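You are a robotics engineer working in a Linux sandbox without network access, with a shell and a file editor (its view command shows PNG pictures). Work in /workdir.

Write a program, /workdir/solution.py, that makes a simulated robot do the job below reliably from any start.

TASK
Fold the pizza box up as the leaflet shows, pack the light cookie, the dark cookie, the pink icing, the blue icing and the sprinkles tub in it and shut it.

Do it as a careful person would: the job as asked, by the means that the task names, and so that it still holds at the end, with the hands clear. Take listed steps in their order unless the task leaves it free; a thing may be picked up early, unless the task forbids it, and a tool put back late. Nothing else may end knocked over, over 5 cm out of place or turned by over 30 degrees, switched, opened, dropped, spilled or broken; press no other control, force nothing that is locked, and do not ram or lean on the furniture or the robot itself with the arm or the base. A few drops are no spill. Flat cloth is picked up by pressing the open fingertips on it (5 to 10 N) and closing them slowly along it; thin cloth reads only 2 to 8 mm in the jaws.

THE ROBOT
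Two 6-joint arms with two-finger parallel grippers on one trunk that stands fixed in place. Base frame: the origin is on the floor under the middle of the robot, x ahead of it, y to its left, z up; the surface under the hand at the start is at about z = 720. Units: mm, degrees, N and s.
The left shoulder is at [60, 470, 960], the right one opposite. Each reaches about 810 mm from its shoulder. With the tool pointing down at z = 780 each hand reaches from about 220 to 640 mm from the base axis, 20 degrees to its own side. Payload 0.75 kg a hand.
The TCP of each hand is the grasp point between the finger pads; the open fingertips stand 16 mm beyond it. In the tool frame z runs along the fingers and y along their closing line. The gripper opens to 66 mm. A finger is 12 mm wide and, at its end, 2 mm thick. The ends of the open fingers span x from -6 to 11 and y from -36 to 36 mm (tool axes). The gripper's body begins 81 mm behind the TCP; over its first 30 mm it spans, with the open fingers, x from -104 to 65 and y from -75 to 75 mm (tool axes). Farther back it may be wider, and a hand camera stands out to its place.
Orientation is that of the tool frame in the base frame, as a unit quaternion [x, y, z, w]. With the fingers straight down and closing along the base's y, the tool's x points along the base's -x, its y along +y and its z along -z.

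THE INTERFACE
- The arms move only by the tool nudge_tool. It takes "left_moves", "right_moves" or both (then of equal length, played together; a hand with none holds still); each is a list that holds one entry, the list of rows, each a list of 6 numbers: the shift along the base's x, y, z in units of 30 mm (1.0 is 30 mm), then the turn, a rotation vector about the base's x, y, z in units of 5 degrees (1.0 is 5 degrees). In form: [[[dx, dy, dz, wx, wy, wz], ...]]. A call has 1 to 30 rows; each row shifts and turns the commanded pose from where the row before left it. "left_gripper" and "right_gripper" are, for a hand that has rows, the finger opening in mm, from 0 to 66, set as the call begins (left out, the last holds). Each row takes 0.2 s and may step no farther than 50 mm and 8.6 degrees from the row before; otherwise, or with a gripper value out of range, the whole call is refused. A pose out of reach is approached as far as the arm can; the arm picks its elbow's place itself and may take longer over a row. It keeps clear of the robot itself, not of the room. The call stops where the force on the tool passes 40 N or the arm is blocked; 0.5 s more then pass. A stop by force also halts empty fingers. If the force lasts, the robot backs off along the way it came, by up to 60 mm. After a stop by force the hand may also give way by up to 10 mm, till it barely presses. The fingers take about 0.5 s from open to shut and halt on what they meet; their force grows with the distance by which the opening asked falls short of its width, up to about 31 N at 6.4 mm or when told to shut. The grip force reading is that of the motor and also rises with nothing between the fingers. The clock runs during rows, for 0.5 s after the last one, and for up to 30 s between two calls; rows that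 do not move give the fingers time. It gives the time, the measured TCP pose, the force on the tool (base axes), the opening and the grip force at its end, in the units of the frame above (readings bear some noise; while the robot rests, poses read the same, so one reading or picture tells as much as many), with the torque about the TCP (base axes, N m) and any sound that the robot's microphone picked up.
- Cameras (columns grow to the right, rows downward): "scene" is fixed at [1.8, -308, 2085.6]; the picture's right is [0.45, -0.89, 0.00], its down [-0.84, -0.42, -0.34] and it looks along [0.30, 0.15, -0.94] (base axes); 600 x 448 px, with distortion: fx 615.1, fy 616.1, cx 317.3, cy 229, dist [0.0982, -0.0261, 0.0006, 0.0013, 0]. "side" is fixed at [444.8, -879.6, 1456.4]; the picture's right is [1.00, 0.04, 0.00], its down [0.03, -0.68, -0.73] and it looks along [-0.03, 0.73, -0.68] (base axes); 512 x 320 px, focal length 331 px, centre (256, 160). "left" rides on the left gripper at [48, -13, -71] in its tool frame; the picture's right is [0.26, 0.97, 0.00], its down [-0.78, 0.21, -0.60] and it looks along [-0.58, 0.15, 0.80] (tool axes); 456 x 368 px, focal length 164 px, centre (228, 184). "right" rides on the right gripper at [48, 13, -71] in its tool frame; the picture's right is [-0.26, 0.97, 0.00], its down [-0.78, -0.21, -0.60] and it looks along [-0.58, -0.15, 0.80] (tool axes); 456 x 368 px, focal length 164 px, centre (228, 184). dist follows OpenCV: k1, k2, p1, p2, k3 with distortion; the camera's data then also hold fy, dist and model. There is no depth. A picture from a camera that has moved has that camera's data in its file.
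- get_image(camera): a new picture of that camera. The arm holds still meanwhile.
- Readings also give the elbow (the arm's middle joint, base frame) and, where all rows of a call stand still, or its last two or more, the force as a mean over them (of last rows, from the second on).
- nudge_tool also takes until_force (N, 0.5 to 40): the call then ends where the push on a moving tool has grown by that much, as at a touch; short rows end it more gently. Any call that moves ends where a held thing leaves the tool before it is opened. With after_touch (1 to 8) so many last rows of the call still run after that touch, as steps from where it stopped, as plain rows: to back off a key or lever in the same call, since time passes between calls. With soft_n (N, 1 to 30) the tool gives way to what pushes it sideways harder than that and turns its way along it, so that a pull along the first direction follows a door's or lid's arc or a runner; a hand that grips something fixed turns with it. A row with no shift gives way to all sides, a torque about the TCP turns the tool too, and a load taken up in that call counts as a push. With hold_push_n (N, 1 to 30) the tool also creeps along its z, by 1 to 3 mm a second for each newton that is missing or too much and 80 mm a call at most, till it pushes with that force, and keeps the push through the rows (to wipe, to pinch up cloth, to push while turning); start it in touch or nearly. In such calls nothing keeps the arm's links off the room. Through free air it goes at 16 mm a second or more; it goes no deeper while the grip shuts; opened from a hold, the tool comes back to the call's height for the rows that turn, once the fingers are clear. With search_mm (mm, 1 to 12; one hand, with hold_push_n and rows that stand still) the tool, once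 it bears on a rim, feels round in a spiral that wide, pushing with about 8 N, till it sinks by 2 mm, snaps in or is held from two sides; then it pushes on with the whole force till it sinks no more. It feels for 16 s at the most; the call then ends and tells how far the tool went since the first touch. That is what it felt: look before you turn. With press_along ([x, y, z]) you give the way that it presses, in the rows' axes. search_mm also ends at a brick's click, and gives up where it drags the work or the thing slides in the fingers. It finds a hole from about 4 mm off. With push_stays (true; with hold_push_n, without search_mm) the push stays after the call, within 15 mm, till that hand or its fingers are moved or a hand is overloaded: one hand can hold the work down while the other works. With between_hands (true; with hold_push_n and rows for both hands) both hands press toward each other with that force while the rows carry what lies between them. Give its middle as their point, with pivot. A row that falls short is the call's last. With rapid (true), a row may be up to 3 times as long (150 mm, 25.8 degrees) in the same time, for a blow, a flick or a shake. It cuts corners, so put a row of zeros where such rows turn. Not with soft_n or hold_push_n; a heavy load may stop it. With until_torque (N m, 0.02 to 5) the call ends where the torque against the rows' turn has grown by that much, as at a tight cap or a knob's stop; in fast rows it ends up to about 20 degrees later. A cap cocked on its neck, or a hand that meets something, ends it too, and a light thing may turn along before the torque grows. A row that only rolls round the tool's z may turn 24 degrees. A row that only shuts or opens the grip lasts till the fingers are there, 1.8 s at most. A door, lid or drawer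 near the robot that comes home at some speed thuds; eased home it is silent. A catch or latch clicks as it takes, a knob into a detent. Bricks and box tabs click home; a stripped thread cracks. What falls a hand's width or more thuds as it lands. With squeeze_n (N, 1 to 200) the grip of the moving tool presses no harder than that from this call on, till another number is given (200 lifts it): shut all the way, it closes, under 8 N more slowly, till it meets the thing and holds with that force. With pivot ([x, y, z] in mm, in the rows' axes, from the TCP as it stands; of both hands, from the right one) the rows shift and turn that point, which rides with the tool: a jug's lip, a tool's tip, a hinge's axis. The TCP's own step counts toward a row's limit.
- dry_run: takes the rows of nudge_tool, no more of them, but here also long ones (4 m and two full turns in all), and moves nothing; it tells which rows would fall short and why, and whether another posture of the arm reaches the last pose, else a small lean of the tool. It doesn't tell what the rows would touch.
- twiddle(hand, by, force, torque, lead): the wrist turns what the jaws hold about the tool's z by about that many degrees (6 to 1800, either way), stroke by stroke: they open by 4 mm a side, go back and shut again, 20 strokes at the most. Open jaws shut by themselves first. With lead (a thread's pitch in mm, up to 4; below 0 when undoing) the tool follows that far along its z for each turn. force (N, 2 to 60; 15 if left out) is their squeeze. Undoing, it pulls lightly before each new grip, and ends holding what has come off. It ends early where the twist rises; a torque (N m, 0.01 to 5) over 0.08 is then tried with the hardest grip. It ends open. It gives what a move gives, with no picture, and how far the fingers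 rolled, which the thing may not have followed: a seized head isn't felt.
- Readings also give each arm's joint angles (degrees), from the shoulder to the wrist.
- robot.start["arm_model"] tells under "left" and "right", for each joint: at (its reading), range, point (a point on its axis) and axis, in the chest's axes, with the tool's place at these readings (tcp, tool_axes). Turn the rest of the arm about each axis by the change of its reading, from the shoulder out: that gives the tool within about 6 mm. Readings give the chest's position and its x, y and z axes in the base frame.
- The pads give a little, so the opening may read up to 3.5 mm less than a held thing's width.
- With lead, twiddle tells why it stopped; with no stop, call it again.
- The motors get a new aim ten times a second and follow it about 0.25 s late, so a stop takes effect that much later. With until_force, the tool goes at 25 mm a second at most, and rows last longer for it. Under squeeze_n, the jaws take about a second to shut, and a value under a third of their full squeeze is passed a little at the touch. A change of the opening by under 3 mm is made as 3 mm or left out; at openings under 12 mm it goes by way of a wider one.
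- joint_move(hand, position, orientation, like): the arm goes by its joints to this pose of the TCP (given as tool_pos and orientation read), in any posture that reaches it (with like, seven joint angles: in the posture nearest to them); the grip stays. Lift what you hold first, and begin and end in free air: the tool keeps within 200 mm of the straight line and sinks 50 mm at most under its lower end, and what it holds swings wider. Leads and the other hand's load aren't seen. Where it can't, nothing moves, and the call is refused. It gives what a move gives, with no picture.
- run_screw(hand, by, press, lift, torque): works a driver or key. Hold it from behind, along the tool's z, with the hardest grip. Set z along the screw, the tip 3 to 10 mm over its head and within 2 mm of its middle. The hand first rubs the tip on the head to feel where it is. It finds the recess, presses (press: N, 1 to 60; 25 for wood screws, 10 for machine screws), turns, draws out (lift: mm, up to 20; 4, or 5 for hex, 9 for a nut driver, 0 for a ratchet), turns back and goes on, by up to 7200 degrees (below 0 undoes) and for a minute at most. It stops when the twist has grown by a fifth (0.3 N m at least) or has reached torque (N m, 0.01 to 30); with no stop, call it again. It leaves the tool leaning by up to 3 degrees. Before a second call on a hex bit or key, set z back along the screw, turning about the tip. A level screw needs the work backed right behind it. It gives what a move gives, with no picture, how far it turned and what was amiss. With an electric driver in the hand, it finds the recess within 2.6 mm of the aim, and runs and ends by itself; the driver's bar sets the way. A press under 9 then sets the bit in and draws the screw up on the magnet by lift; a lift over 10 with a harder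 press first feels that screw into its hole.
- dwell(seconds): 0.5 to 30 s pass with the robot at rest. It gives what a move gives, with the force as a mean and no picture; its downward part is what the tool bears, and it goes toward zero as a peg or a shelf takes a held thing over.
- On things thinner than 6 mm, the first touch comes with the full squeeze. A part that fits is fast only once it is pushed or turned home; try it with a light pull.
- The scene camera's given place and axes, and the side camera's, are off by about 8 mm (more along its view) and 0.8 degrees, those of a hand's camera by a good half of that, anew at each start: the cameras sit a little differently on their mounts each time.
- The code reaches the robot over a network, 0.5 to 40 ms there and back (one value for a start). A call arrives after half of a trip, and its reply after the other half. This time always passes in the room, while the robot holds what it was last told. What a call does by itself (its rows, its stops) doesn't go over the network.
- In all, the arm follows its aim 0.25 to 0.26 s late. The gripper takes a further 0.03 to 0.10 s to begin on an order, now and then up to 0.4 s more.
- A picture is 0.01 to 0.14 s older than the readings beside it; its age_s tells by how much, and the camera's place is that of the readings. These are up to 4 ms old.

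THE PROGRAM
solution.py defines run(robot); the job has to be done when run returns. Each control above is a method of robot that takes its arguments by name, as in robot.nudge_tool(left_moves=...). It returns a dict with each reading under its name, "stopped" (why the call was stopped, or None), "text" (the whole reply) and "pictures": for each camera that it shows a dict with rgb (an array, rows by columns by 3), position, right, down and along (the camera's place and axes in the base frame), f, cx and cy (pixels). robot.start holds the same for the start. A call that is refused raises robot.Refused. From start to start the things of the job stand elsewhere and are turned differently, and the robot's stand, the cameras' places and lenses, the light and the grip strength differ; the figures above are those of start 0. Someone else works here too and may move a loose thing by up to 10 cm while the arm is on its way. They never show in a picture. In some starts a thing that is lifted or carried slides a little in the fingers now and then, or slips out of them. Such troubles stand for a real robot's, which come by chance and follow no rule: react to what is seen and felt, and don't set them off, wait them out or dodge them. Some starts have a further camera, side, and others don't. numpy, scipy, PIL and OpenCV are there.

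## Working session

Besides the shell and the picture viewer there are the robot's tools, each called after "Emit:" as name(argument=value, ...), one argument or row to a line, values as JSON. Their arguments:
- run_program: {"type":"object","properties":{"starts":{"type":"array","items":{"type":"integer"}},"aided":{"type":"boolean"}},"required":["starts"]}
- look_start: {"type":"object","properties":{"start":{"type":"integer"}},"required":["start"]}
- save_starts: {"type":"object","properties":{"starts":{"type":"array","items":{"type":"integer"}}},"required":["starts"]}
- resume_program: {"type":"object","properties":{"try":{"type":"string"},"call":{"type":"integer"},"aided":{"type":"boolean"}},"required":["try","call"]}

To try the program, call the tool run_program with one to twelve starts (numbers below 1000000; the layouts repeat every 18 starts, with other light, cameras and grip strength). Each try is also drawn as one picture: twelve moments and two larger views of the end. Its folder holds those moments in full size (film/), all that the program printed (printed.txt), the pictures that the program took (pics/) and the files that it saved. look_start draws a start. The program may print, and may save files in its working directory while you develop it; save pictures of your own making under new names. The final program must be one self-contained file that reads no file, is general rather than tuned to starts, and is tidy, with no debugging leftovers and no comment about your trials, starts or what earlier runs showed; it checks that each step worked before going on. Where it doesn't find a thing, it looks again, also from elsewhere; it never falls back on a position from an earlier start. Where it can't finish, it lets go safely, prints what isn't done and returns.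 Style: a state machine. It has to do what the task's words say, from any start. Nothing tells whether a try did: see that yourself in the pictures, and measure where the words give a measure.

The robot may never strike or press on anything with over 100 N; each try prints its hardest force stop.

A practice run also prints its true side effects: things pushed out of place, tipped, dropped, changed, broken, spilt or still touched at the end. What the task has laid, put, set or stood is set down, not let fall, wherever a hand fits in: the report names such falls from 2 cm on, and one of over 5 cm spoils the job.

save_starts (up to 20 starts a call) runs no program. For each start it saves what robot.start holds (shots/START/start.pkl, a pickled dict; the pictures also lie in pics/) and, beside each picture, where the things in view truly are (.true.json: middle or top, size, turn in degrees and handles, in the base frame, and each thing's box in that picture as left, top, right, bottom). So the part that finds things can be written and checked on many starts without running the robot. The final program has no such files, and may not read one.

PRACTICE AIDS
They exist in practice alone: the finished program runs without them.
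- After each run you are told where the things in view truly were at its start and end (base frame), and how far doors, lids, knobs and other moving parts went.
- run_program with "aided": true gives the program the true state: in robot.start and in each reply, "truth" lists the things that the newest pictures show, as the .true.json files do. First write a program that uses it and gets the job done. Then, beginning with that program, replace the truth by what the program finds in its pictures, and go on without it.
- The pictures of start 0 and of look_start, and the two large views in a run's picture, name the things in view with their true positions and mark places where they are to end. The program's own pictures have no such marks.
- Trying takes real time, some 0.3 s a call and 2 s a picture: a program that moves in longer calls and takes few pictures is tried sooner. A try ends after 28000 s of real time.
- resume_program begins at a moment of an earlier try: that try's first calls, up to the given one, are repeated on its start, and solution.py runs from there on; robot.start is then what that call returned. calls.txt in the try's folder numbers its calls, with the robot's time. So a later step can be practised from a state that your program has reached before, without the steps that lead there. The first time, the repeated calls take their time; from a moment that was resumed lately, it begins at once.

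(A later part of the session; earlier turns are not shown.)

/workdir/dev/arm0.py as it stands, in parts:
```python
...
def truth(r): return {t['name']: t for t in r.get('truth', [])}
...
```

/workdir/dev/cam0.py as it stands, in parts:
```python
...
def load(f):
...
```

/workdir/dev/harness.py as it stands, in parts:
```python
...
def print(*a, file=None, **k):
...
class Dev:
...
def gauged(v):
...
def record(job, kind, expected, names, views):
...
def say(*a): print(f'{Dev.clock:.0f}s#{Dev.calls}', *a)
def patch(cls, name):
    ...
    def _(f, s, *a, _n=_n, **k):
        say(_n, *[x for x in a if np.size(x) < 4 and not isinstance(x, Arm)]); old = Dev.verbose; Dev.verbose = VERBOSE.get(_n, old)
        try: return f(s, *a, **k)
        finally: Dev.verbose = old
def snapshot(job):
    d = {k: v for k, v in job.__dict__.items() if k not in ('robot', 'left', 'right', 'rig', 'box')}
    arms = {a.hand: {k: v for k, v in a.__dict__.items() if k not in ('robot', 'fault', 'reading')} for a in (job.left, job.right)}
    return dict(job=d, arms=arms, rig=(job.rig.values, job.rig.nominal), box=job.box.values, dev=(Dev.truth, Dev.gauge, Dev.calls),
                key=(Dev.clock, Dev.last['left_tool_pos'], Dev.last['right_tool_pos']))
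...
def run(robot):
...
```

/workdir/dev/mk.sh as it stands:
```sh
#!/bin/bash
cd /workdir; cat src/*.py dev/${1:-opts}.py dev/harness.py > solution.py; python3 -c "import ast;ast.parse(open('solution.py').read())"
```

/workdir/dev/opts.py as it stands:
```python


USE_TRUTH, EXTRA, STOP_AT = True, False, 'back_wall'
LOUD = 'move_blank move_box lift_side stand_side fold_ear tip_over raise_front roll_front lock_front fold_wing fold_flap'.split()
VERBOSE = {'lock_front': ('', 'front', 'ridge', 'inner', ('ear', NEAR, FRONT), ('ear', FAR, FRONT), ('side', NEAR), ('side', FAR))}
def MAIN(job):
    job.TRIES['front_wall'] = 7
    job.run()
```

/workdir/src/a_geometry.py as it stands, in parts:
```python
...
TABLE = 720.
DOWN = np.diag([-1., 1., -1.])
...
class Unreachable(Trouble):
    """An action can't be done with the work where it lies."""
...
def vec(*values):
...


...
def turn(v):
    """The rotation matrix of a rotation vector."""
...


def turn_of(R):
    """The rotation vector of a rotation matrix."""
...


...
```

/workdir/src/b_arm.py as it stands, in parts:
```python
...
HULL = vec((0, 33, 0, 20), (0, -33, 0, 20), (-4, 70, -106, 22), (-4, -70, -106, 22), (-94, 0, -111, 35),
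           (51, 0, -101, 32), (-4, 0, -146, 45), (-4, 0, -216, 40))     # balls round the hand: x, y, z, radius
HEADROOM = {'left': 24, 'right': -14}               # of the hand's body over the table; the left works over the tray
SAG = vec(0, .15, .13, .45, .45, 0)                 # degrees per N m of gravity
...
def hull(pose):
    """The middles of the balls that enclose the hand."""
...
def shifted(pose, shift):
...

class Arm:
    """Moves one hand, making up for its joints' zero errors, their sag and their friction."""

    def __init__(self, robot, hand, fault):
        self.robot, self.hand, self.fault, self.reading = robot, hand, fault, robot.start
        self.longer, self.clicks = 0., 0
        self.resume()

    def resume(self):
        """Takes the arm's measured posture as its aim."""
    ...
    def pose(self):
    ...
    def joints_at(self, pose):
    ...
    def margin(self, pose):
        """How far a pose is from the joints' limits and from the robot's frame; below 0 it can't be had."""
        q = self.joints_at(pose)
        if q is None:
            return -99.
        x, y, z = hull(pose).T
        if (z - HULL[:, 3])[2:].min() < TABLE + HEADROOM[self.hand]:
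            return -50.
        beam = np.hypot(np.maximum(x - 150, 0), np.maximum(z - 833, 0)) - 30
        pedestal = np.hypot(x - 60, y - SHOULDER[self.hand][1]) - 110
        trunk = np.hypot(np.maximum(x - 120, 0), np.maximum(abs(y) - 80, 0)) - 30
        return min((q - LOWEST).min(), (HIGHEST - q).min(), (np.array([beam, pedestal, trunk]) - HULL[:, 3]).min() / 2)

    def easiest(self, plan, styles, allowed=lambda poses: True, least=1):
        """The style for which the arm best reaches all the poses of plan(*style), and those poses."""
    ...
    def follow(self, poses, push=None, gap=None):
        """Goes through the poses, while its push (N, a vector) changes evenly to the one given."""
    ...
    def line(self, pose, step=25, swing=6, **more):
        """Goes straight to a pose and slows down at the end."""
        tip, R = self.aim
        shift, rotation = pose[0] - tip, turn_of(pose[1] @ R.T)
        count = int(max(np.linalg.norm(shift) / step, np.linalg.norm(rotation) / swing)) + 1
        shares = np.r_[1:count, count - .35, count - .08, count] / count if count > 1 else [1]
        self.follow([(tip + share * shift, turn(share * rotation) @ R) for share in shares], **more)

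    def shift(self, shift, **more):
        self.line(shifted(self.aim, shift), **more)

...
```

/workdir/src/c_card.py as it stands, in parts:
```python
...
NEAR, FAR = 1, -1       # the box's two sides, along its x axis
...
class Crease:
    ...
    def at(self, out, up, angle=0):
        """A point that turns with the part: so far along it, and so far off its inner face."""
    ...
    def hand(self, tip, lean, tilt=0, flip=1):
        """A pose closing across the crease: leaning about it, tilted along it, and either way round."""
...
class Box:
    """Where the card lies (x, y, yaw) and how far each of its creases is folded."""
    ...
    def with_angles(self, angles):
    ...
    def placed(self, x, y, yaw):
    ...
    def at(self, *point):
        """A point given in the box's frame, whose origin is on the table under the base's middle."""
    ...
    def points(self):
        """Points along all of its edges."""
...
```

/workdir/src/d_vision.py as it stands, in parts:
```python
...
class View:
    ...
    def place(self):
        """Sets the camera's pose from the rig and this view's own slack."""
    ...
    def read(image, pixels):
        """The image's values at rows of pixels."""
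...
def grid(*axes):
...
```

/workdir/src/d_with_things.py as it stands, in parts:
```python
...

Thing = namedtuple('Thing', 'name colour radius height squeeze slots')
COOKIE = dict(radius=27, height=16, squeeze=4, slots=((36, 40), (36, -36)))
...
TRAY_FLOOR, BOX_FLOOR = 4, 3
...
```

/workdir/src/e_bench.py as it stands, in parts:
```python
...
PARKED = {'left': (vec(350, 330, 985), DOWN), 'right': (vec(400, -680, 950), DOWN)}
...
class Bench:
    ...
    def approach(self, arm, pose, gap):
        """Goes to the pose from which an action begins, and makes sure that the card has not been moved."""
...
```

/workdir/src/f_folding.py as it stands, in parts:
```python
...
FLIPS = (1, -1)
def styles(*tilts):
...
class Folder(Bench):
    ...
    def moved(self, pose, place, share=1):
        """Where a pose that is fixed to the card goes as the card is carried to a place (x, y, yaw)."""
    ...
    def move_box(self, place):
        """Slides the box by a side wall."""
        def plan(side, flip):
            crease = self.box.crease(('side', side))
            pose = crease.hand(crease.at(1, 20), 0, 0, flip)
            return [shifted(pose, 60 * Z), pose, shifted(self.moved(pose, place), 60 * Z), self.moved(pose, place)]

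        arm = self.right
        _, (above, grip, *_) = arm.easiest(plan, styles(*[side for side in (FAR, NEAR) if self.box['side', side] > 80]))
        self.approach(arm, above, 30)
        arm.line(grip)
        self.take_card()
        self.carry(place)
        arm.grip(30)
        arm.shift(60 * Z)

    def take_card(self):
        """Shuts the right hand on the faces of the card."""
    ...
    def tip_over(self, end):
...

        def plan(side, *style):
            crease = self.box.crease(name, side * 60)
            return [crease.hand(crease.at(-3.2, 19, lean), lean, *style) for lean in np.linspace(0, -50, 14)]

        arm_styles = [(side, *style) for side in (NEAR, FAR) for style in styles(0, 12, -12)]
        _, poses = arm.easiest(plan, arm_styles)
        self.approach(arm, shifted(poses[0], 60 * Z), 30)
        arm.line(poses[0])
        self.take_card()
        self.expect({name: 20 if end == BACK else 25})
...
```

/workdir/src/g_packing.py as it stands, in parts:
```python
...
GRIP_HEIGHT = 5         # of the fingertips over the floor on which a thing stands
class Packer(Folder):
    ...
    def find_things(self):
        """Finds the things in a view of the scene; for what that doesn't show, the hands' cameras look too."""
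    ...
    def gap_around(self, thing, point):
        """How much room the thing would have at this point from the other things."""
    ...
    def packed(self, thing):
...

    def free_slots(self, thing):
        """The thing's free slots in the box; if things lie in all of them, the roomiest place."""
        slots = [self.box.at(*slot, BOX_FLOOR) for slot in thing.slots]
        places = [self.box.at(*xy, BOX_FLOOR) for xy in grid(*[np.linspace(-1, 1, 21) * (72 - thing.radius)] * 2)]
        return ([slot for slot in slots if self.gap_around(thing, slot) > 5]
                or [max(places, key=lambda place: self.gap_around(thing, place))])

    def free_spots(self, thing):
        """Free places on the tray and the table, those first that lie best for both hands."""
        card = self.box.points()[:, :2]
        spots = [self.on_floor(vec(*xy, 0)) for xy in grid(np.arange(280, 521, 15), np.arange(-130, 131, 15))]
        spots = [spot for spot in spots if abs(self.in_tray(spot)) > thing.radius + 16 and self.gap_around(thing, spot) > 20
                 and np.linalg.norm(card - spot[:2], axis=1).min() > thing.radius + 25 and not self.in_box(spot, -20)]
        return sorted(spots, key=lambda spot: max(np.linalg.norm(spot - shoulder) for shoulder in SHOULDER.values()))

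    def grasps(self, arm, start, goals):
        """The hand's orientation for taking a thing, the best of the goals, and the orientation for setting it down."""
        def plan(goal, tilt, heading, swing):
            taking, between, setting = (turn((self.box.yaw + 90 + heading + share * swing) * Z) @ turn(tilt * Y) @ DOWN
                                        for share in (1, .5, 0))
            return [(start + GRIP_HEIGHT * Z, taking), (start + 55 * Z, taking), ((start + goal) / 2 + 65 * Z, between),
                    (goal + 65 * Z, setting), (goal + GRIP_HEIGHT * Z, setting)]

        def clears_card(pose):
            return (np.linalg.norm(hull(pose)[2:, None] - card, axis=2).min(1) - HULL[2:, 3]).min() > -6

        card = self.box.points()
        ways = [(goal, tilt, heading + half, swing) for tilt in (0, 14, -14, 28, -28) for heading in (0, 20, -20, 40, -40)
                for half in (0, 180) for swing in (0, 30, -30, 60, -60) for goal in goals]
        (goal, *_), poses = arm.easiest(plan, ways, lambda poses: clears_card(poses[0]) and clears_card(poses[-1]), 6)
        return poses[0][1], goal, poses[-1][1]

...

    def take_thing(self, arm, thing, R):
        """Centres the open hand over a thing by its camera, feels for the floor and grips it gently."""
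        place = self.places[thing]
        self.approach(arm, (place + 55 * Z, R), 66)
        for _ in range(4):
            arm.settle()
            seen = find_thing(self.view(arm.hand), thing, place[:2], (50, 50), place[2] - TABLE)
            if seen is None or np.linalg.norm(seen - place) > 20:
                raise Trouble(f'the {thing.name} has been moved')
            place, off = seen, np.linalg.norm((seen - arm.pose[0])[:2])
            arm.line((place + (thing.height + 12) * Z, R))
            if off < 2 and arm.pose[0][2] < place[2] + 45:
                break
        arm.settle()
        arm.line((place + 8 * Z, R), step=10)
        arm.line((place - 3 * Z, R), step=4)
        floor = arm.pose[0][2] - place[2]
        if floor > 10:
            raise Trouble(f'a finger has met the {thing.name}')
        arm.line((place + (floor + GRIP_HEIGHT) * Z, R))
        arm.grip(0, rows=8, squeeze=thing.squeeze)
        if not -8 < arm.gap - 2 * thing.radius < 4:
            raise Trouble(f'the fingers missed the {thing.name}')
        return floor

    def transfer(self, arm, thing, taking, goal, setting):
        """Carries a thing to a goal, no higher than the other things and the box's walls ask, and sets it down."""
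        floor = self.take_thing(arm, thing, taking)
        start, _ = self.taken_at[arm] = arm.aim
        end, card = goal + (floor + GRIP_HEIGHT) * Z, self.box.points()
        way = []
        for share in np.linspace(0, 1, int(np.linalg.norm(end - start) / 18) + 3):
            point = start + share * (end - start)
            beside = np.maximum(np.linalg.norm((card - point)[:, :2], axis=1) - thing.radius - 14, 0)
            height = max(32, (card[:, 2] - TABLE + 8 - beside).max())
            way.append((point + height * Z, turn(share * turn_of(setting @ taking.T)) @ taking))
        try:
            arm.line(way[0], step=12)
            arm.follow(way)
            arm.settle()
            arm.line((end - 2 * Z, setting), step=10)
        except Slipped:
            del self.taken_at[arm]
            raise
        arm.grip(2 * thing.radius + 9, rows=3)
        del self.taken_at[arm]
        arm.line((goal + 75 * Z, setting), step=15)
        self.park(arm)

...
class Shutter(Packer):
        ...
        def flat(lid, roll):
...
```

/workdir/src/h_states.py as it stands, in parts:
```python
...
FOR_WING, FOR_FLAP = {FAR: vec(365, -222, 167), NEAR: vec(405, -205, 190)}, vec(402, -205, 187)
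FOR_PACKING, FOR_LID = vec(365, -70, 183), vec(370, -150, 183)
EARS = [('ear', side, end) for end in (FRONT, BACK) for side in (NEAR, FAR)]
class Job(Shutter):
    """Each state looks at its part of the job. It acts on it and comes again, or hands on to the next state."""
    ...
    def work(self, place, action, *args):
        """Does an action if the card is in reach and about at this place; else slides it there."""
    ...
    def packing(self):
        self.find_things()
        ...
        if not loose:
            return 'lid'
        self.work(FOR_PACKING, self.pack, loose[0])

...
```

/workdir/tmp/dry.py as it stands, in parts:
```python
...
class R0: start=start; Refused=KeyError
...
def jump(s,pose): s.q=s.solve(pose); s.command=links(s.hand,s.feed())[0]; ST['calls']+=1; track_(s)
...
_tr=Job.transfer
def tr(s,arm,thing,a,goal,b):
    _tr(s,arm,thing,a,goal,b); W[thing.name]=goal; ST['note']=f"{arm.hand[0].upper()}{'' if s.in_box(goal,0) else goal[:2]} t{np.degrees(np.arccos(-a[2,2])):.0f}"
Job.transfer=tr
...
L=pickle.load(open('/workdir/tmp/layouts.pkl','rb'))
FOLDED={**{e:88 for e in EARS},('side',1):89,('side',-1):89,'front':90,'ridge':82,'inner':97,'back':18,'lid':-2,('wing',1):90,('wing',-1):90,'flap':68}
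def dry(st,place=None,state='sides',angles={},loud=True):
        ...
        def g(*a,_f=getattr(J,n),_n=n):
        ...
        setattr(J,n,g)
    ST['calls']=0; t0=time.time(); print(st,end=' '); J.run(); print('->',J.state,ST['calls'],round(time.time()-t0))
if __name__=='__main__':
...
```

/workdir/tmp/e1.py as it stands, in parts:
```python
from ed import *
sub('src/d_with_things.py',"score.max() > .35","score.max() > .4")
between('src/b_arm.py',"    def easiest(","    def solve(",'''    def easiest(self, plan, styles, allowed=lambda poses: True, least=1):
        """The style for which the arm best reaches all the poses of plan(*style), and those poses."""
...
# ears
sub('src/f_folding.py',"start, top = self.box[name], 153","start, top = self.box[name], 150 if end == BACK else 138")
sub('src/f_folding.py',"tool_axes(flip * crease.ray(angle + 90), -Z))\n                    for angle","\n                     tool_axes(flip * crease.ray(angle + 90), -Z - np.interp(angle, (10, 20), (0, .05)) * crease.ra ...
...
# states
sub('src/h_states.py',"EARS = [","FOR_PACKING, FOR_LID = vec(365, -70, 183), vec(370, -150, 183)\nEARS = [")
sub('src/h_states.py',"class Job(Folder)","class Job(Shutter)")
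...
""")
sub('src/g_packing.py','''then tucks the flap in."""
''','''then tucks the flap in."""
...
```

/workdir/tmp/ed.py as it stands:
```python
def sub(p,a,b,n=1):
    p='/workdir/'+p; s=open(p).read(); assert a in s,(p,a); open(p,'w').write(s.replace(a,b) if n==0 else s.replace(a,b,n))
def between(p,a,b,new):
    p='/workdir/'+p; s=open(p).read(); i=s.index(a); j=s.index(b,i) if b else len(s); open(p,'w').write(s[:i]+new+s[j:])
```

View /workdir/start0/pics/000_scene.png

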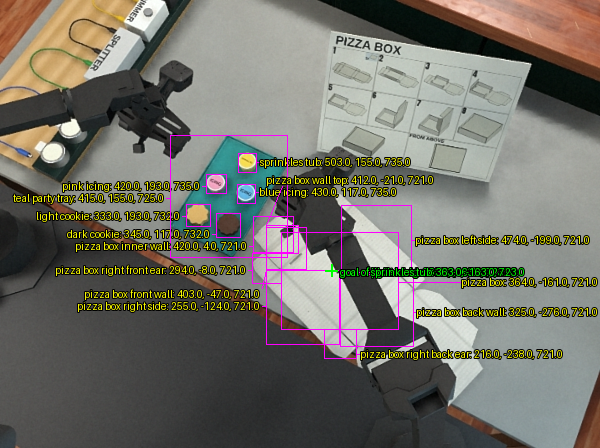

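```bash
cd /workdir/tmp; cat > t22.py <<'E'
from dry import *
import dry as D
def setup(st):
    T=L[st]; W.update({t.name:np.array(T[t.name]['centre']) for t in THINGS})
    c=np.mean([W[t.name][:2] for t in THINGS],0); yaw=T['pink icing']['yaw']; u=turn(yaw*Z)[:2,:2]; c=c+u@vec(0,8.7)
    W['tray']=np.array([c+u@vec(85*i,135*j) for i,j in((1,1),(1,-1),(-1,-1),(-1,1))],np.float32)
    J=Job(R0); J.tray=W['tray']; J.box=Box.flat(365,-169,183).with_angles(FOLDED)
    for a in (J.left,J.right): a.jump(PARKED[a.hand])
    J.find_things(); return J
for st in (6,14):
    J=setup(st); print(st,J.tray, L[st]['teal party tray']['centre'])
    for th in THINGS:
        sp=J.free_spots(th); print(th.name,J.places[th],len(sp),[s[:2] for s in sp[:12:3]])
        for s in sp[:12:3]:
            r=[]
            for a,p,g in ((J.right,s,J.free_slots(th)),(J.left,J.places[th],[s])):
                try: J.grasps(a,p,g); r.append('ok')
                except Unreachable: r.append('--')
            print('   ',s,r)
E
python3 t22.py
```

```text
Traceback (most recent call last):
  File "/workdir/tmp/t22.py", line 11, in <module>
    J=setup(st); print(st,J.tray, L[st]['teal party tray']['centre'])
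                                  ~~~~~^^^^^^^^^^^^^^^^^^^
KeyError: 'teal party tray'
```

```bash
cd /workdir/tmp; sed -i "s/, L\[st\]\['teal party tray'\]\['centre'\])/)/" t22.py; python3 t22.py
```

```text
6 [[332. 109.]
 [598. 156.]
 [628. -11.]
 [362. -58.]]
light cookie [567.  25. 724.] 20 [array([280.,   5.]), array([295., -10.]), array([280.,  35.]), array([295.,  50.])]
    [280.   5. 720.] ['ok', '--']
    [295. -10. 720.] ['ok', '--']
    [280.  35. 720.] ['ok', '--']
    [295.  50. 720.] ['ok', '--']
dark cookie [543.  98. 724.] 20 [array([280.,   5.]), array([295., -10.]), array([280.,  35.]), array([295.,  50.])]
    [280.   5. 720.] ['ok', 'ok']
    [295. -10. 720.] ['ok', 'ok']
    [280.  35. 720.] ['ok', 'ok']
    [295.  50. 720.] ['ok', 'ok']
pink icing [481.  11. 724.] 41 [array([280.,   5.]), array([295., -10.]), array([310., -10.]), array([295., -25.])]
    [280.   5. 720.] ['ok', 'ok']
    [295. -10. 720.] ['ok', 'ok']
    [310. -10. 720.] ['ok', 'ok']
    [295. -25. 720.] ['ok', 'ok']
blue icing [459.  84. 724.] 39 [array([280.,   5.]), array([295., -10.]), array([310., -10.]), array([295., -25.])]
    [280.   5. 720.] ['ok', 'ok']
    [295. -10. 720.] ['ok', 'ok']
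    [310. -10. 720.] ['ok', 'ok']
    [295. -25. 720.] ['ok', 'ok']
sprinkles tub [393.  35. 724.] 48 [array([280.,   5.]), array([295., -10.]), array([310., -10.]), array([295., -25.])]
    [280.   5. 720.] ['ok', 'ok']
    [295. -10. 720.] ['ok', 'ok']
    [310. -10. 720.] ['ok', 'ok']
    [295. -25. 720.] ['ok', 'ok']
14 [[545. -57.]
 [285.  13.]
 [329. 177.]
 [589. 107.]]
light cookie [367. 118. 724.] 3 [array([ 520., -100.])]
    [ 520. -100.  720.] ['ok', '--']
dark cookie [360.  41. 724.] 4 [array([370.,  35.]), array([ 520., -130.])]
    [370.  35. 724.] ['ok', 'ok']
    [ 520. -130.  720.] ['ok', '--']
pink icing [452.  95. 724.] 15 [array([280., -25.]), array([445.,  95.]), array([475.,  95.]), array([ 505., -100.])]
    [280. -25. 720.] ['ok', 'ok']
    [445.  95. 724.] ['--', 'ok']
    [475.  95. 724.] ['--', 'ok']
    [ 505. -100.  720.] ['ok', '--']
blue icing [442.  19. 724.] 13 [array([280., -25.]), array([445.,  20.]), array([505., -85.]), array([ 505., -115.])]
    [280. -25. 720.] ['ok', 'ok']
    [445.  20. 724.] ['ok', 'ok']
    [505. -85. 720.] ['ok', '--']
    [ 505. -115.  720.] ['ok', '--']
sprinkles tub [522.  38. 724.] 18 [array([280., -25.]), array([505.,  20.]), array([520.,  35.]), array([520.,  65.])]
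    [280. -25. 720.] ['ok', 'ok']
    [505.  20. 724.] ['--', 'ok']
    [520.  35. 724.] ['--', 'ok']
    [520.  65. 724.] ['--', 'ok']
```

```bash
cd /workdir/tmp; cat > t23.py <<'E'
exec(open('t22.py').read().split('for st in (6,14)')[0])
J=setup(6); a=J.left
for p in (vec(567,25,729),vec(567,25,779),vec(280,5,725)):
  for tilt in (-28,28,-35):
    print(p,tilt,[round(a.margin((p,turn(h*Z)@turn(tilt*Y)@DOWN))) for h in range(0,360,20)])
print(a.joints_at((vec(567,25,729),turn(-41*Z)@turn(-28*Y)@DOWN)))
E
python3 t23.py
```

```text
[567.  25. 729.] -28 [-15, -99, -99, -99, -99, -99, -99, -99, -99, -99, -99, -99, -99, -99, -10, 0, 2, -1]
[567.  25. 729.] 28 [-99, -99, -99, -99, -99, -7, 1, -6, 1, -9, -99, -99, -99, -99, -99, -99, -99, -99]
[567.  25. 729.] -35 [-5, -99, -99, -99, -99, -99, -99, -99, -99, -99, -99, -99, -99, -99, -3, 4, 6, 4]
[567.  25. 779.] -28 [-7, -99, -99, -99, -99, -99, -99, -99, -99, -99, -99, -99, -99, -99, -4, 5, 7, 4]
[567.  25. 779.] 28 [-99, -99, -99, -99, -99, -1, 7, -6, 6, -3, -99, -99, -99, -99, -99, -99, -99, -99]
[567.  25. 779.] -35 [1, -99, -99, -99, -99, -99, -99, -99, -99, -99, -99, -99, -99, -99, 3, 10, 12, 9]
[280.   5. 725.] -28 [-12, -9, -1, -3, -7, -99, -99, -99, -3, 5, 12, 17, 20, 9, 1, -3, -1, -9]
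[280.   5. 725.] 28 [-50, -50, -50, -50, -50, -50, -50, -50, -50, -50, -50, -50, -50, -50, -99, -99, -99, -50]
[280.   5. 725.] -35 [-16, -13, -6, -6, -99, -99, -99, -99, -99, 0, 9, 16, 21, 10, -1, -8, -6, -13]
[-41.  65.  46.   0.  41.  -0.]
```

```bash
cd /workdir/tmp; python3 - <<'E'
import pickle
s=pickle.load(open('/workdir/shots/13/start.pkl','rb'))
for h in ('left','right'):
    m=s['arm_model'][h]
    print(h,[(j['at'],j['range']) for j in m['joints']] if 'joints' in m else m)
E
grep -rn "67" /workdir/dev/*.py | grep -i -E "high|limit" | head
```

```text
left {'at': [39.91, 4.63, 0.01, 88.8, 0.12, 87.22, 39.81], 'range': [[-175.0, 175.0], [-104.0, 70.0], [0.0, 0.0], [2.0, 178.0], [-175.0, 175.0], [-105.0, 126.0], [-175.0, 175.0]], 'point': [[60.0, 470.0, -48.0], [60.0, 470.0, 0.0], [60.0, 470.0, 0.0], [124.1, 416.4, 294.2], [277.2, 288.3, 282.3], [353.8, 224.3, 276.3], [352.8, 224.9, 171.6]], 'axis': [[0.0, 0.0, -1.0], [0.6416, 0.7671, 0.0], [0.0, 0.0, 0.0], [0.6416, 0.7671, 0.0], [-0.7657, 0.6404, 0.0597], [0.6415, 0.7671, -0.0021], [0.01, -0.0055, 0.9999]], 'slides': [False, False, False, False, False, False, False], 'tcp': [351.9, 225.4, 76.6], 'tool_axes': [[-1.0, 0.0008, 0.0092], [0.0009, 1.0, 0.0055], [-0.0092, 0.0055, -0.9999]]}
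right {'at': [62.26, 27.22, 0.01, 60.84, -0.02, 92.71, 62.13], 'range': [[-175.0, 175.0], [-104.0, 70.0], [0.0, 0.0], [2.0, 178.0], [-175.0, 175.0], [-105.0, 126.0], [-175.0, 175.0]], 'point': [[60.0, -470.0, -48.1], [60.0, -470.0, 0.0], [60.0, -470.0, 0.0], [148.5, -301.7, 239.5], [241.6, -124.8, 246.3], [288.1, -36.3, 249.7], [287.4, -37.6, 144.9]], 'axis': [[0.0, 0.0, 1.0], [-0.8851, 0.4654, 0.0], [0.0, 0.0, 0.0], [-0.8851, 0.4654, 0.0], [0.4652, 0.8846, 0.0338], [-0.8851, 0.4654, -0.0003], [-0.006, -0.0122, -0.9999]], 'slides': [False, False, False, False, False, False, False], 'tcp': [286.9, -38.7, 49.9], 'tool_axes': [[-1.0, -0.0014, 0.0053], [-0.0015, 0.9999, -0.0122], [-0.0052, -0.0122, -0.9999]]}
```

```bash
cd /workdir/tmp; cat > p1.py <<'E'
from ed import *
between('src/d_with_things.py',"Thing = namedtuple","TEAL =",'''Thing = namedtuple('Thing', 'name colour slot radius height squeeze')
COOKIE, TUB = (27, 16, 4), (21, 23, 6)
THINGS = [Thing('light cookie', (.21, -.43, .05), (36, 40), *COOKIE),
          Thing('dark cookie', (.29, -.12, -.86), (36, -36), *COOKIE),
          Thing('pink icing', (.39, .19, -.05), (-47, 52), *TUB),
          Thing('blue icing', (-.5, .25, .05), (-29, 2), *TUB),
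          Thing('sprinkles tub', (.12, -.85, .25), (-47, -48), *TUB)]
''')
between('src/g_packing.py',"    def free_slots(","    def free_spots",'''    def slot(self, thing):
        """The thing's own place in the box; if another thing lies there, the roomiest place."""
        own = self.box.at(*thing.slot, BOX_FLOOR)
        others = [self.box.at(*xy, BOX_FLOOR) for xy in grid(*[np.linspace(-1, 1, 21) * (72 - thing.radius)] * 2)]
        return own if self.gap_around(thing, own) > 4 else max(others, key=lambda place: self.gap_around(thing, place))

''')
between('src/g_packing.py',"    def grasps(","    def take_thing",'''    def stance(self, arm, thing, point, tilt, headings, gap):
        """The best heading for a hand that comes down round the thing at this point, so tilted and so far open."""
        def plan(heading):
            return [(point + z * Z, turn(heading * Z) @ turn(tilt * Y) @ DOWN) for z in (-3, 65)]

        def clear(poses):
            tip, R = poses[0]
            fingers = tip + np.outer(FLIPS, R[:, 1]) * (gap / 2 + 2)
            return ((np.linalg.norm(hull(poses[0])[2:, None] - card, axis=2).min(1) - HULL[2:, 3]).min() > -12
                    and min(self.gap_around(thing, finger) for finger in fingers) + thing.radius > 8
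                    and np.linalg.norm(fingers[:, None, :2] - card[:, :2], axis=2).min() > 5)

        card = self.box.points()
        (heading,), poses = arm.easiest(plan, grid(headings), clear, -1)
        return heading, poses

    def route(self, arm, thing, start, goal):
        """The hand's orientations for taking a thing and for setting it down; it tilts only as far as its reach asks."""
        best, least = None, -1
        for tilt in (0, -14, 14, -26, 26, -34):
            with suppress(Unreachable):
                heading, taking = self.stance(arm, thing, start, tilt, np.arange(0, 360, 15), 66)
                _, setting = self.stance(arm, thing, goal, tilt, heading + np.arange(-90, 91, 15), 2 * thing.radius + 9)
                ease = min(map(arm.margin, taking + setting + between(taking[1], setting[1], 8)))
                if ease > least:
                    best, least = (taking[0][1], setting[0][1]), ease + 2 if ease < 9 else np.inf
        if best is None:
            raise Unreachable(f'the {arm.hand} hand cannot move the {thing.name}')
        return best

    def pack(self, thing):
        """Sets a thing in the box; where neither hand reaches both, one hand first brings it within the other's reach."""
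        start, slot = self.places[thing], self.slot(thing)
        for arm in (self.left, self.right):
            with suppress(Unreachable):
                return self.transfer(arm, thing, slot, *self.route(arm, thing, start, slot))
        for spot in self.free_spots(thing)[:18:3]:
            with suppress(Unreachable):
                self.route(self.right, thing, spot, slot)
                return self.transfer(self.left, thing, spot, *self.route(self.left, thing, start, spot))
        raise Unreachable(f'neither hand can bring the {thing.name} to the box')

''')
sub('src/g_packing.py',"def transfer(self, arm, thing, taking, goal, setting):","def transfer(self, arm, thing, goal, taking, setting):")
between('src/g_packing.py',"        start, _ = self.taken_at[arm] = arm.aim","        try:\n            arm.line(way[0]",'''        start = self.taken_at[arm] = arm.aim
        end, card = goal + (floor + GRIP_HEIGHT) * Z, self.box.points()
        way = []
        for point, R in between(start, (end, setting), int(np.linalg.norm(end - start[0]) / 18) + 8):
            beside = np.maximum(np.linalg.norm((card - point)[:, :2], axis=1) - thing.radius - 14, 0)
            way.append((point + max(32, (card[:, 2] - TABLE + 8 - beside).max()) * Z, R))
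''')
sub('src/b_arm.py','''class Arm:
''','''def blend(first, last, share):
    """The pose that lies this share of the way between two."""
    return first[0] + share * (last[0] - first[0]), turn(share * turn_of(last[1] @ first[1].T)) @ first[1]


def between(first, last, count):
    return [blend(first, last, share) for share in np.linspace(0, 1, count)]


class Arm:
''')
between('src/b_arm.py',"        tip, R = self.aim\n        shift, rotation","    def shift(self",'''        here = self.aim
        count = int(max(np.linalg.norm(pose[0] - here[0]) / step, np.linalg.norm(turn_of(pose[1] @ here[1].T)) / swing)) + 1
        shares = np.r_[1:count, count - .35, count - .08, count] / count if count > 1 else [1]
        self.follow([blend(here, pose, share) for share in shares], **more)

''')
sub('src/h_states.py',"FOR_PACKING, FOR_LID = vec(365, -70, 183), vec(370, -150, 183)","FOR_PACKING, FOR_HANDOVER, FOR_LID = vec(365, -30, 183), vec(390, -260, 183), vec(370, -150, 183)")
sub('src/h_states.py',"        self.work(FOR_PACKING, self.pack, loose[0])","        self.work(FOR_PACKING if self.tray[:, 1].min() > 10 else FOR_HANDOVER, self.pack, loose[0])")
sub('tmp/dry.py',"def tr(s,arm,thing,a,goal,b):\n    _tr(s,arm,thing,a,goal,b)","def tr(s,arm,thing,goal,a,b):\n    _tr(s,arm,thing,goal,a,b)")
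sub('tmp/dry.py',"print(st,end=' ')","print(st,round(W['tray'][:,1].min()),end=' ')")
E
python3 p1.py; python3 dry.py pack | uniq | cut -c1-330
```

```text
0 70 move_b[365, -41] m3; packL t26 m10; packL t0 m12; packL t26 m3; packL t26 m14; packL t14 m14; move_b[370, -150] m3; shut_l[] m9; press_[] m26; -> done 127 1
1 82 move_b[365, -30] m1; packL t26 m12; packL t0 m14; packL t26 m5; packL t26 m15; packL t14 m15; move_b[370, -150] m1; shut_l[] m9; press_[] m26; -> done 127 1
2 -35 move_b[390, -260] m21; packR t26 m9; packR t14 m16; packR t34 m6; packR t26 m13; packR t34 m-1; move_b[370, -150] m19; shut_l[] m9; press_[] m26; -> done 127 1
3 8 move_b[390, -260] m21; packL[280.   5.] t26 m12; packR t0 m15; packL[280.   5.] t14 m14; packR t0 m15; packR t34 m7; packL[280.   5.] t0 m16; packR t0 m15; packR t34 m6; move_b[370, -150] m19; shut_l[] m9; press_[] m26; -> done 169 2
4 1 move_b[390, -260] m21; packR t26 m5; packR t14 m12; packR t34 m4; packR t26 m13; packR t34 m2; move_b[370, -150] m19; shut_l[] m9; press_[] m26; -> done 127 1
5 -41 move_b[390, -260] m21; packL[280.   5.] t0 m16; packR t0 m15; packR t34 m11; packL[280.   5.] t14 m14; packR t0 m15; packR t34 m6; packL[280.   5.] t26 m5; packR t0 m15; move_b[370, -152] m20; shut_l[] m9; press_[] m26; -> done 169 2
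6 -58 move_b[390, -260] m21; move_b[390, -260] m26; move_b[390, -260] m26; move_b[390, -260] m26; move_b[390, -260] m26; move_b[390, -260] m26; move_b[390, -260] m26; move_b[390, -260] m26; move_b[390, -260] m26; move_b[390, -260] m26; move_b[390, -260] m26; move_b[390, -260] m26; move_b[390, -260] m26; move_b[390, -260] m26; mo
-> packing 242 13
7 -30 move_b[390, -260] m21; packR t26 m9; packR t14 m16; packR t34 m6; packR t26 m13; packR t34 m1; move_b[370, -150] m19; shut_l[] m9; press_[] m26; -> done 127 1
8 71 move_b[365, -40] m2; packL t26 m13; packL t0 m12; packL t26 m3; packL t26 m14; packL t14 m14; move_b[370, -150] m2; shut_l[] m9; press_[] m26; -> done 127 1
9 20 move_b[365, -91] m13; packL t26 m3; packL t14 m11; packR t34 m1; packL t26 m5; packL t26 m12; move_b[370, -150] m13; shut_l[] m9; press_[] m26; -> done 127 1
10 49 move_b[365, -62] m8; packL t26 m9; packL t14 m16; packR t34 m8; packL t26 m11; packL t14 m10; move_b[370, -150] m8; shut_l[] m9; press_[] m26; -> done 128 1
11 -30 move_b[390, -260] m21; packR t26 m11; packR t0 m13; packR t34 m10; packR t14 m13; packR t34 m8; move_b[370, -150] m19; shut_l[] m9; press_[] m26; -> done 127 1
12 -2 move_b[390, -260] m21; packL[280.   5.] t0 m16; packR t0 m15; packR t34 m10; packL[280.   5.] t14 m14; packR t0 m15; packR t34 m4; packL[280.   5.] t26 m11; packR t0 m15; move_b[370, -150] m19; shut_l[] m9; press_[] m26; -> done 169 2
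13 125 move_b[365, -30] m1; packL t26 m12; packL t0 m14; packL t26 m5; packL t26 m15; packL t14 m15; move_b[370, -150] m1; shut_l[] m9; press_[] m26; -> done 127 1
14 -57 move_b[390, -260] m21; packR t34 m7; packR t14 m11; packR t34 m1; packR t26 m12; packR t34 m1; move_b[370, -168] m21; shut_l[] m11; press_[] m28; -> done 127 1
15 -106 move_b[390, -260] m21; packR t14 m11; packR t0 m16; packR t26 m11; packR t14 m16; packR t26 m9; move_b[370, -217] m26; shut_l[] m11; press_[] m34; -> done 127 1
16 12 move_b[365, -99] m14; packL t26 m1; packL t14 m10; packR t34 m1; packL t26 m3; packL t26 m11; move_b[370, -150] m14; shut_l[] m9; press_[] m26; -> done 127 1
17 44 move_b[365, -66] m8; packL t26 m8; packL t14 m16; packL[280.  80.] t0 m16; packR t26 m11; packL t26 m10; packL t14 m10; move_b[370, -150] m8; shut_l[] m9; press_[] m26; -> done 142 1
```

```bash
cd /workdir/tmp; cat > p2.py <<'E'
from ed import *
sub('src/b_arm.py',"HEADROOM = {'left': 24,","HEADROOM = {'left': 20,")
sub('src/g_packing.py',"(0, -14, 14, -26, 26, -34)","(0, -14, 14, -26, 26, -35)")
sub('src/g_packing.py',"best, least = None, -1","best, least = None, 0")
sub('src/g_packing.py',"grid(headings), clear, -1)","grid(headings), clear, 0)")
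between('src/f_folding.py',"        def plan(side, flip):\n            crease = self.box.crease(('side', side))","        self.approach(arm, above, 30)\n        arm.line(grip)\n        self.take_card()\n        self.carry",'''        def plan(side, *style):
            crease = self.box.crease(('side', side))
            pose = crease.hand(crease.at(1, 20), 0, *style)
            return [shifted(pose, 60 * Z), pose, shifted(self.moved(pose, place), 60 * Z), self.moved(pose, place)]

        arm = self.right
        _, (above, grip, *_) = arm.easiest(plan, [(side, *style) for style in styles(0, 15, -15) for side in (FAR, NEAR)
                                                  if self.box['side', side] > 80])
''')
sub('src/h_states.py',"self.tray[:, 1].min() > 10","self.tray[:, 1].min() > 32")
E
python3 p2.py; python3 dry.py pack | uniq | cut -c1-260
```

```text
0 70 move_b[365, -41] m12; packL t26 m10; packL t0 m12; packL t35 m8; packL t26 m14; packL t14 m14; move_b[370, -150] m12; shut_l[] m9; press_[] m26; -> done 127 1
1 82 move_b[365, -30] m10; packL t26 m12; packL t0 m14; packL t35 m9; packL t26 m15; packL t14 m15; move_b[370, -150] m10; shut_l[] m9; press_[] m26; -> done 127 1
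2 -35 move_b[390, -260] m23; packR t26 m9; packR t14 m16; packR t35 m6; packR t26 m13; packR t35 m0; move_b[370, -150] m23; shut_l[] m9; press_[] m26; -> done 127 1
3 8 move_b[390, -260] m23; packL[280.   5.] t26 m12; packR t0 m15; packL[280.   5.] t14 m14; packR t0 m15; packR t35 m4; packL[280.   5.] t0 m16; packR t0 m15; packR t35 m5; move_b[370, -150] m23; shut_l[] m9; press_[] m26; -> done 169 1
4 1 move_b[390, -260] m23; packR t26 m5; packR t14 m12; packR t35 m4; packR t26 m13; packR t35 m3; move_b[370, -150] m23; shut_l[] m9; press_[] m26; -> done 127 1
5 -41 move_b[390, -260] m23; packL[280.   5.] t0 m16; packR t0 m15; packR t35 m11; packL[280.   5.] t14 m14; packR t0 m15; packR t35 m7; packL[280.   5.] t26 m5; packR t0 m15; move_b[370, -152] m24; shut_l[] m9; press_[] m26; -> done 169 1
6 -58 move_b[390, -260] m23; move_b[390, -260] m26; move_b[390, -260] m26; move_b[390, -260] m26; move_b[390, -260] m26; move_b[390, -260] m26; move_b[390, -260] m26; move_b[390, -260] m26; move_b[390, -260] m26; move_b[390, -260] m26; move_b[390, -260] m26; m
-> packing 242 12
7 -30 move_b[390, -260] m23; packR t26 m9; packR t14 m16; packR t35 m6; packR t26 m13; packR t35 m2; move_b[370, -150] m23; shut_l[] m9; press_[] m26; -> done 127 1
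8 71 move_b[365, -40] m12; packL t26 m13; packL t0 m12; packL t35 m7; packL t26 m14; packL t14 m14; move_b[370, -150] m12; shut_l[] m9; press_[] m26; -> done 127 1
9 20 move_b[390, -260] m23; packR t26 m4; packR t14 m11; packR t35 m2; packR t26 m11; packL[280. -25.] t14 m14; packR t0 m16; move_b[370, -150] m23; shut_l[] m9; press_[] m26; -> done 141 1
10 49 move_b[365, -62] m15; packL t26 m9; packL t14 m16; packL t35 m4; packL t26 m11; packL t14 m10; move_b[370, -150] m15; shut_l[] m9; press_[] m26; -> done 127 1
11 -30 move_b[390, -260] m23; packR t26 m11; packR t0 m13; packR t35 m10; packR t14 m13; packR t35 m9; move_b[370, -150] m23; shut_l[] m9; press_[] m26; -> done 127 1
12 -2 move_b[390, -260] m23; packL[280.   5.] t0 m16; packR t0 m15; packR t35 m10; packL[280.   5.] t14 m14; packR t0 m15; packR t35 m4; packL[280.   5.] t26 m11; packR t0 m15; move_b[370, -150] m23; shut_l[] m9; press_[] m26; -> done 169 1
13 125 move_b[365, -30] m10; packL t26 m12; packL t0 m14; packL t35 m7; packL t26 m15; packL t14 m15; move_b[370, -150] m10; shut_l[] m9; press_[] m26; -> done 127 1
14 -57 move_b[390, -260] m23; packR t35 m7; packR t14 m11; packR t35 m2; packR t26 m12; packR t35 m2; move_b[370, -168] m25; shut_l[] m11; press_[] m28; -> done 127 1
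15 -106 move_b[390, -260] m23; packR t14 m11; packR t0 m16; packR t26 m11; packR t14 m16; packR t26 m9; move_b[370, -217] m26; shut_l[] m11; press_[] m34; -> done 127 1
16 12 move_b[390, -260] m23; packR t35 m4; packR t14 m11; packR t35 m2; packR t26 m12; packR t35 m1; move_b[370, -150] m23; shut_l[] m9; press_[] m26; -> done 127 1
17 44 move_b[365, -66] m16; packL t26 m8; packL t14 m16; packL t35 m3; packL t26 m10; packL t14 m10; move_b[370, -150] m16; shut_l[] m9; press_[] m26; -> done 127 1
```

```bash
cd /workdir/tmp; cat > t23.py <<'E'
exec(open('t22.py').read().split('for st in (6,14)')[0])
J=setup(6); a=J.left; J.box=J.box.placed(390,-260,183); th=THINGS[0]
sp=J.free_spots(th); print([s[:2] for s in sp[:18:3]])
for tilt in (-26,-35):
  try:
    h,t=J.stance(a,th,J.places[th],tilt,np.arange(0,360,15),66); print(tilt,h,[a.margin(p) for p in t])
    for s in sp[:18:3]:
        h2,t2=J.stance(a,th,s,tilt,h+np.arange(-90,91,15),63); print(h2,np.array([a.margin(p) for p in t2+between(t[1],t2[1],8)]))
  except Unreachable as e: print(tilt,e)
print([a.margin((vec(567,25,z),turn(-41*Z)@turn(-35*Y)@DOWN)) for z in (721,724,729,789)])
E
python3 t23.py
```

```text
[array([280.,   5.]), array([295., -10.]), array([295.,  20.]), array([310., -25.]), array([295., -40.]), array([280., -55.])]
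-26 the left hand finds no way to reach the work
-35 315 [np.float64(4.850421899991645), np.float64(12.600868095507195)]
-35 the left hand finds no way to reach the work
[np.float64(4.920226821097366), np.float64(5.301928915097015), np.float64(5.929921152386008), np.float64(12.6727493860855)]
```

```bash
cd /workdir/tmp; cat > p3.py <<'E'
from ed import *
sub('src/b_arm.py','''        if (z - HULL[:, 3])[2:].min() < TABLE + HEADROOM[self.hand]:
            return -50.
''','''        too_low = TABLE + HEADROOM[self.hand] - (z - HULL[:, 3])[2:].min()
        if too_low > 0:
            return -too_low / 2
''')
sub('src/g_packing.py',"for z in (-3, 65)]","for z in (0, 65)]")
sub('dev/harness.py',"say(_n, *[x for x in a if np.size(x) < 4 and not isinstance(x, Arm)])","say(_n, *[x.name if isinstance(x, Thing) else x.hand if isinstance(x, Arm) else x for x in a if isinstance(x, (Thing, Arm)) or np.size(x) < 4])")
sub('dev/harness.py',"def snapshot(job):\n    d = {k: v for k, v in job.__dict__.items() if k not in ('robot', 'left', 'right', 'rig', 'box')}",'''def true_place(thing):
    t = Dev.truth.get(thing.name)
    if t is None or Dev.gauge is None: return None
    return np.r_[gauged(np.r_[t['centre'][:2], 0.])[:2], t['centre'][2]]
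@patch(Job, 'find_things')
def _(f, s):
    Dev.views, Dev.fresh = [], {}
    try: f(s)
    finally: record(s, 'things', s.box.values.copy(), [], Dev.views)
    out = []
    for th in THINGS:
        p = true_place(th); q = s.places[th]
        out.append(th.name[:2] + ('' if not s.packed(th) else str(((q - s.box.middle) @ s.box.axes)[:2].round().astype(int)))
                   + ('' if p is None else f'e{(q - p)[:2].round().astype(int)}' + (f"T{Dev.truth[th.name].get('tilt')}" if Dev.truth[th.name].get('tilt') else '')))
    print('   things', *out)
@patch(Job, 'take_thing')
def _(f, s, arm, thing, R):
    try: floor = f(s, arm, thing, R)
    finally:
        p = true_place(thing)
        print('   took tilt', round(np.degrees(np.arccos(-R[2, 2]))), 'gap', arm.gap, 'off', None if p is None else ((arm.pose[0] - p) @ R)[:2].round(1), 'z', round(arm.pose[0][2] - TABLE, 1))
    return floor
def snapshot(job):
    d = {k: v for k, v in job.__dict__.items() if k not in ('robot', 'left', 'right', 'rig', 'box', 'places', 'taken_at')}''')
open('/workdir/dev/opts.py','w').write('''

USE_TRUTH, EXTRA, STOP_AT = False, False, None
LOUD = 'move_blank move_box lift_side stand_side fold_ear tip_over raise_front roll_front lock_front seat_tabs level_ridge fold_wing fold_flap transfer shut_lid press_lid'.split()
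VERBOSE = {'shut_lid': ('scene', 'back', 'lid', 'flap', ('wing', NEAR), ('wing', FAR)), 'transfer': True}
def MAIN(job):
    job.run()
''')
E
python3 p3.py; python3 dry.py pack | uniq | cut -c1-260 | sed -n '7,8p'; python3 dry.py all | uniq | cut -c1-100; cd ..; dev/mk.sh; python3 -c "
import json;d=json.load(open('shots/13/pics/000_scene.true.json'));print([t for t in (d if isinstance(d,list) else d['things']) if 'cookie' in t['name']][:1])"
```

```text
6 -58 move_b[390, -260] m23; packL[280.   5.] t35 m5; packR t0 m15; packL[280.   5.] t26 m14; packR t0 m15; packR t35 m10; packR t35 m3; packR t26 m14; move_b[370, -169] m25; shut_l[] m11; press_[] m28; -> done 155 1
7 -30 move_b[390, -260] m23; packR t26 m9; packR t14 m16; packR t35 m6; packR t26 m13; packR t35 m2; move_b[370, -150] m23; shut_l[] m9; press_[] m26; -> done 127 1
0 70 -> done 449 2
1 82 -> done 449 2
2 -35 -> done 455 2
3 8 -> done 496 3
4 1 -> done 455 2
5 -41 -> done 497 3
6 -58 -> done 482 3
7 -30 -> done 455 2
8 71 -> done 449 2
9 20 -> done 468 3
10 49 -> done 449 2
11 -30 -> done 454 2
12 -2 -> done 497 3
13 125 -> done 449 2
14 -57 -> done 455 2
15 -106 -> done 436 2
16 12 -> done 454 2
17 44 -> done 449 2
[{'name': 'light cookie', 'centre': [331.0, 256.0, 732.0], 'size': [54.0, 54.0, 16.0], 'yaw': -92.0, 'tilt': 0, 'foot_top_z': [724.0, 740.0], 'box': [181, 183, 207, 207]}]
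```

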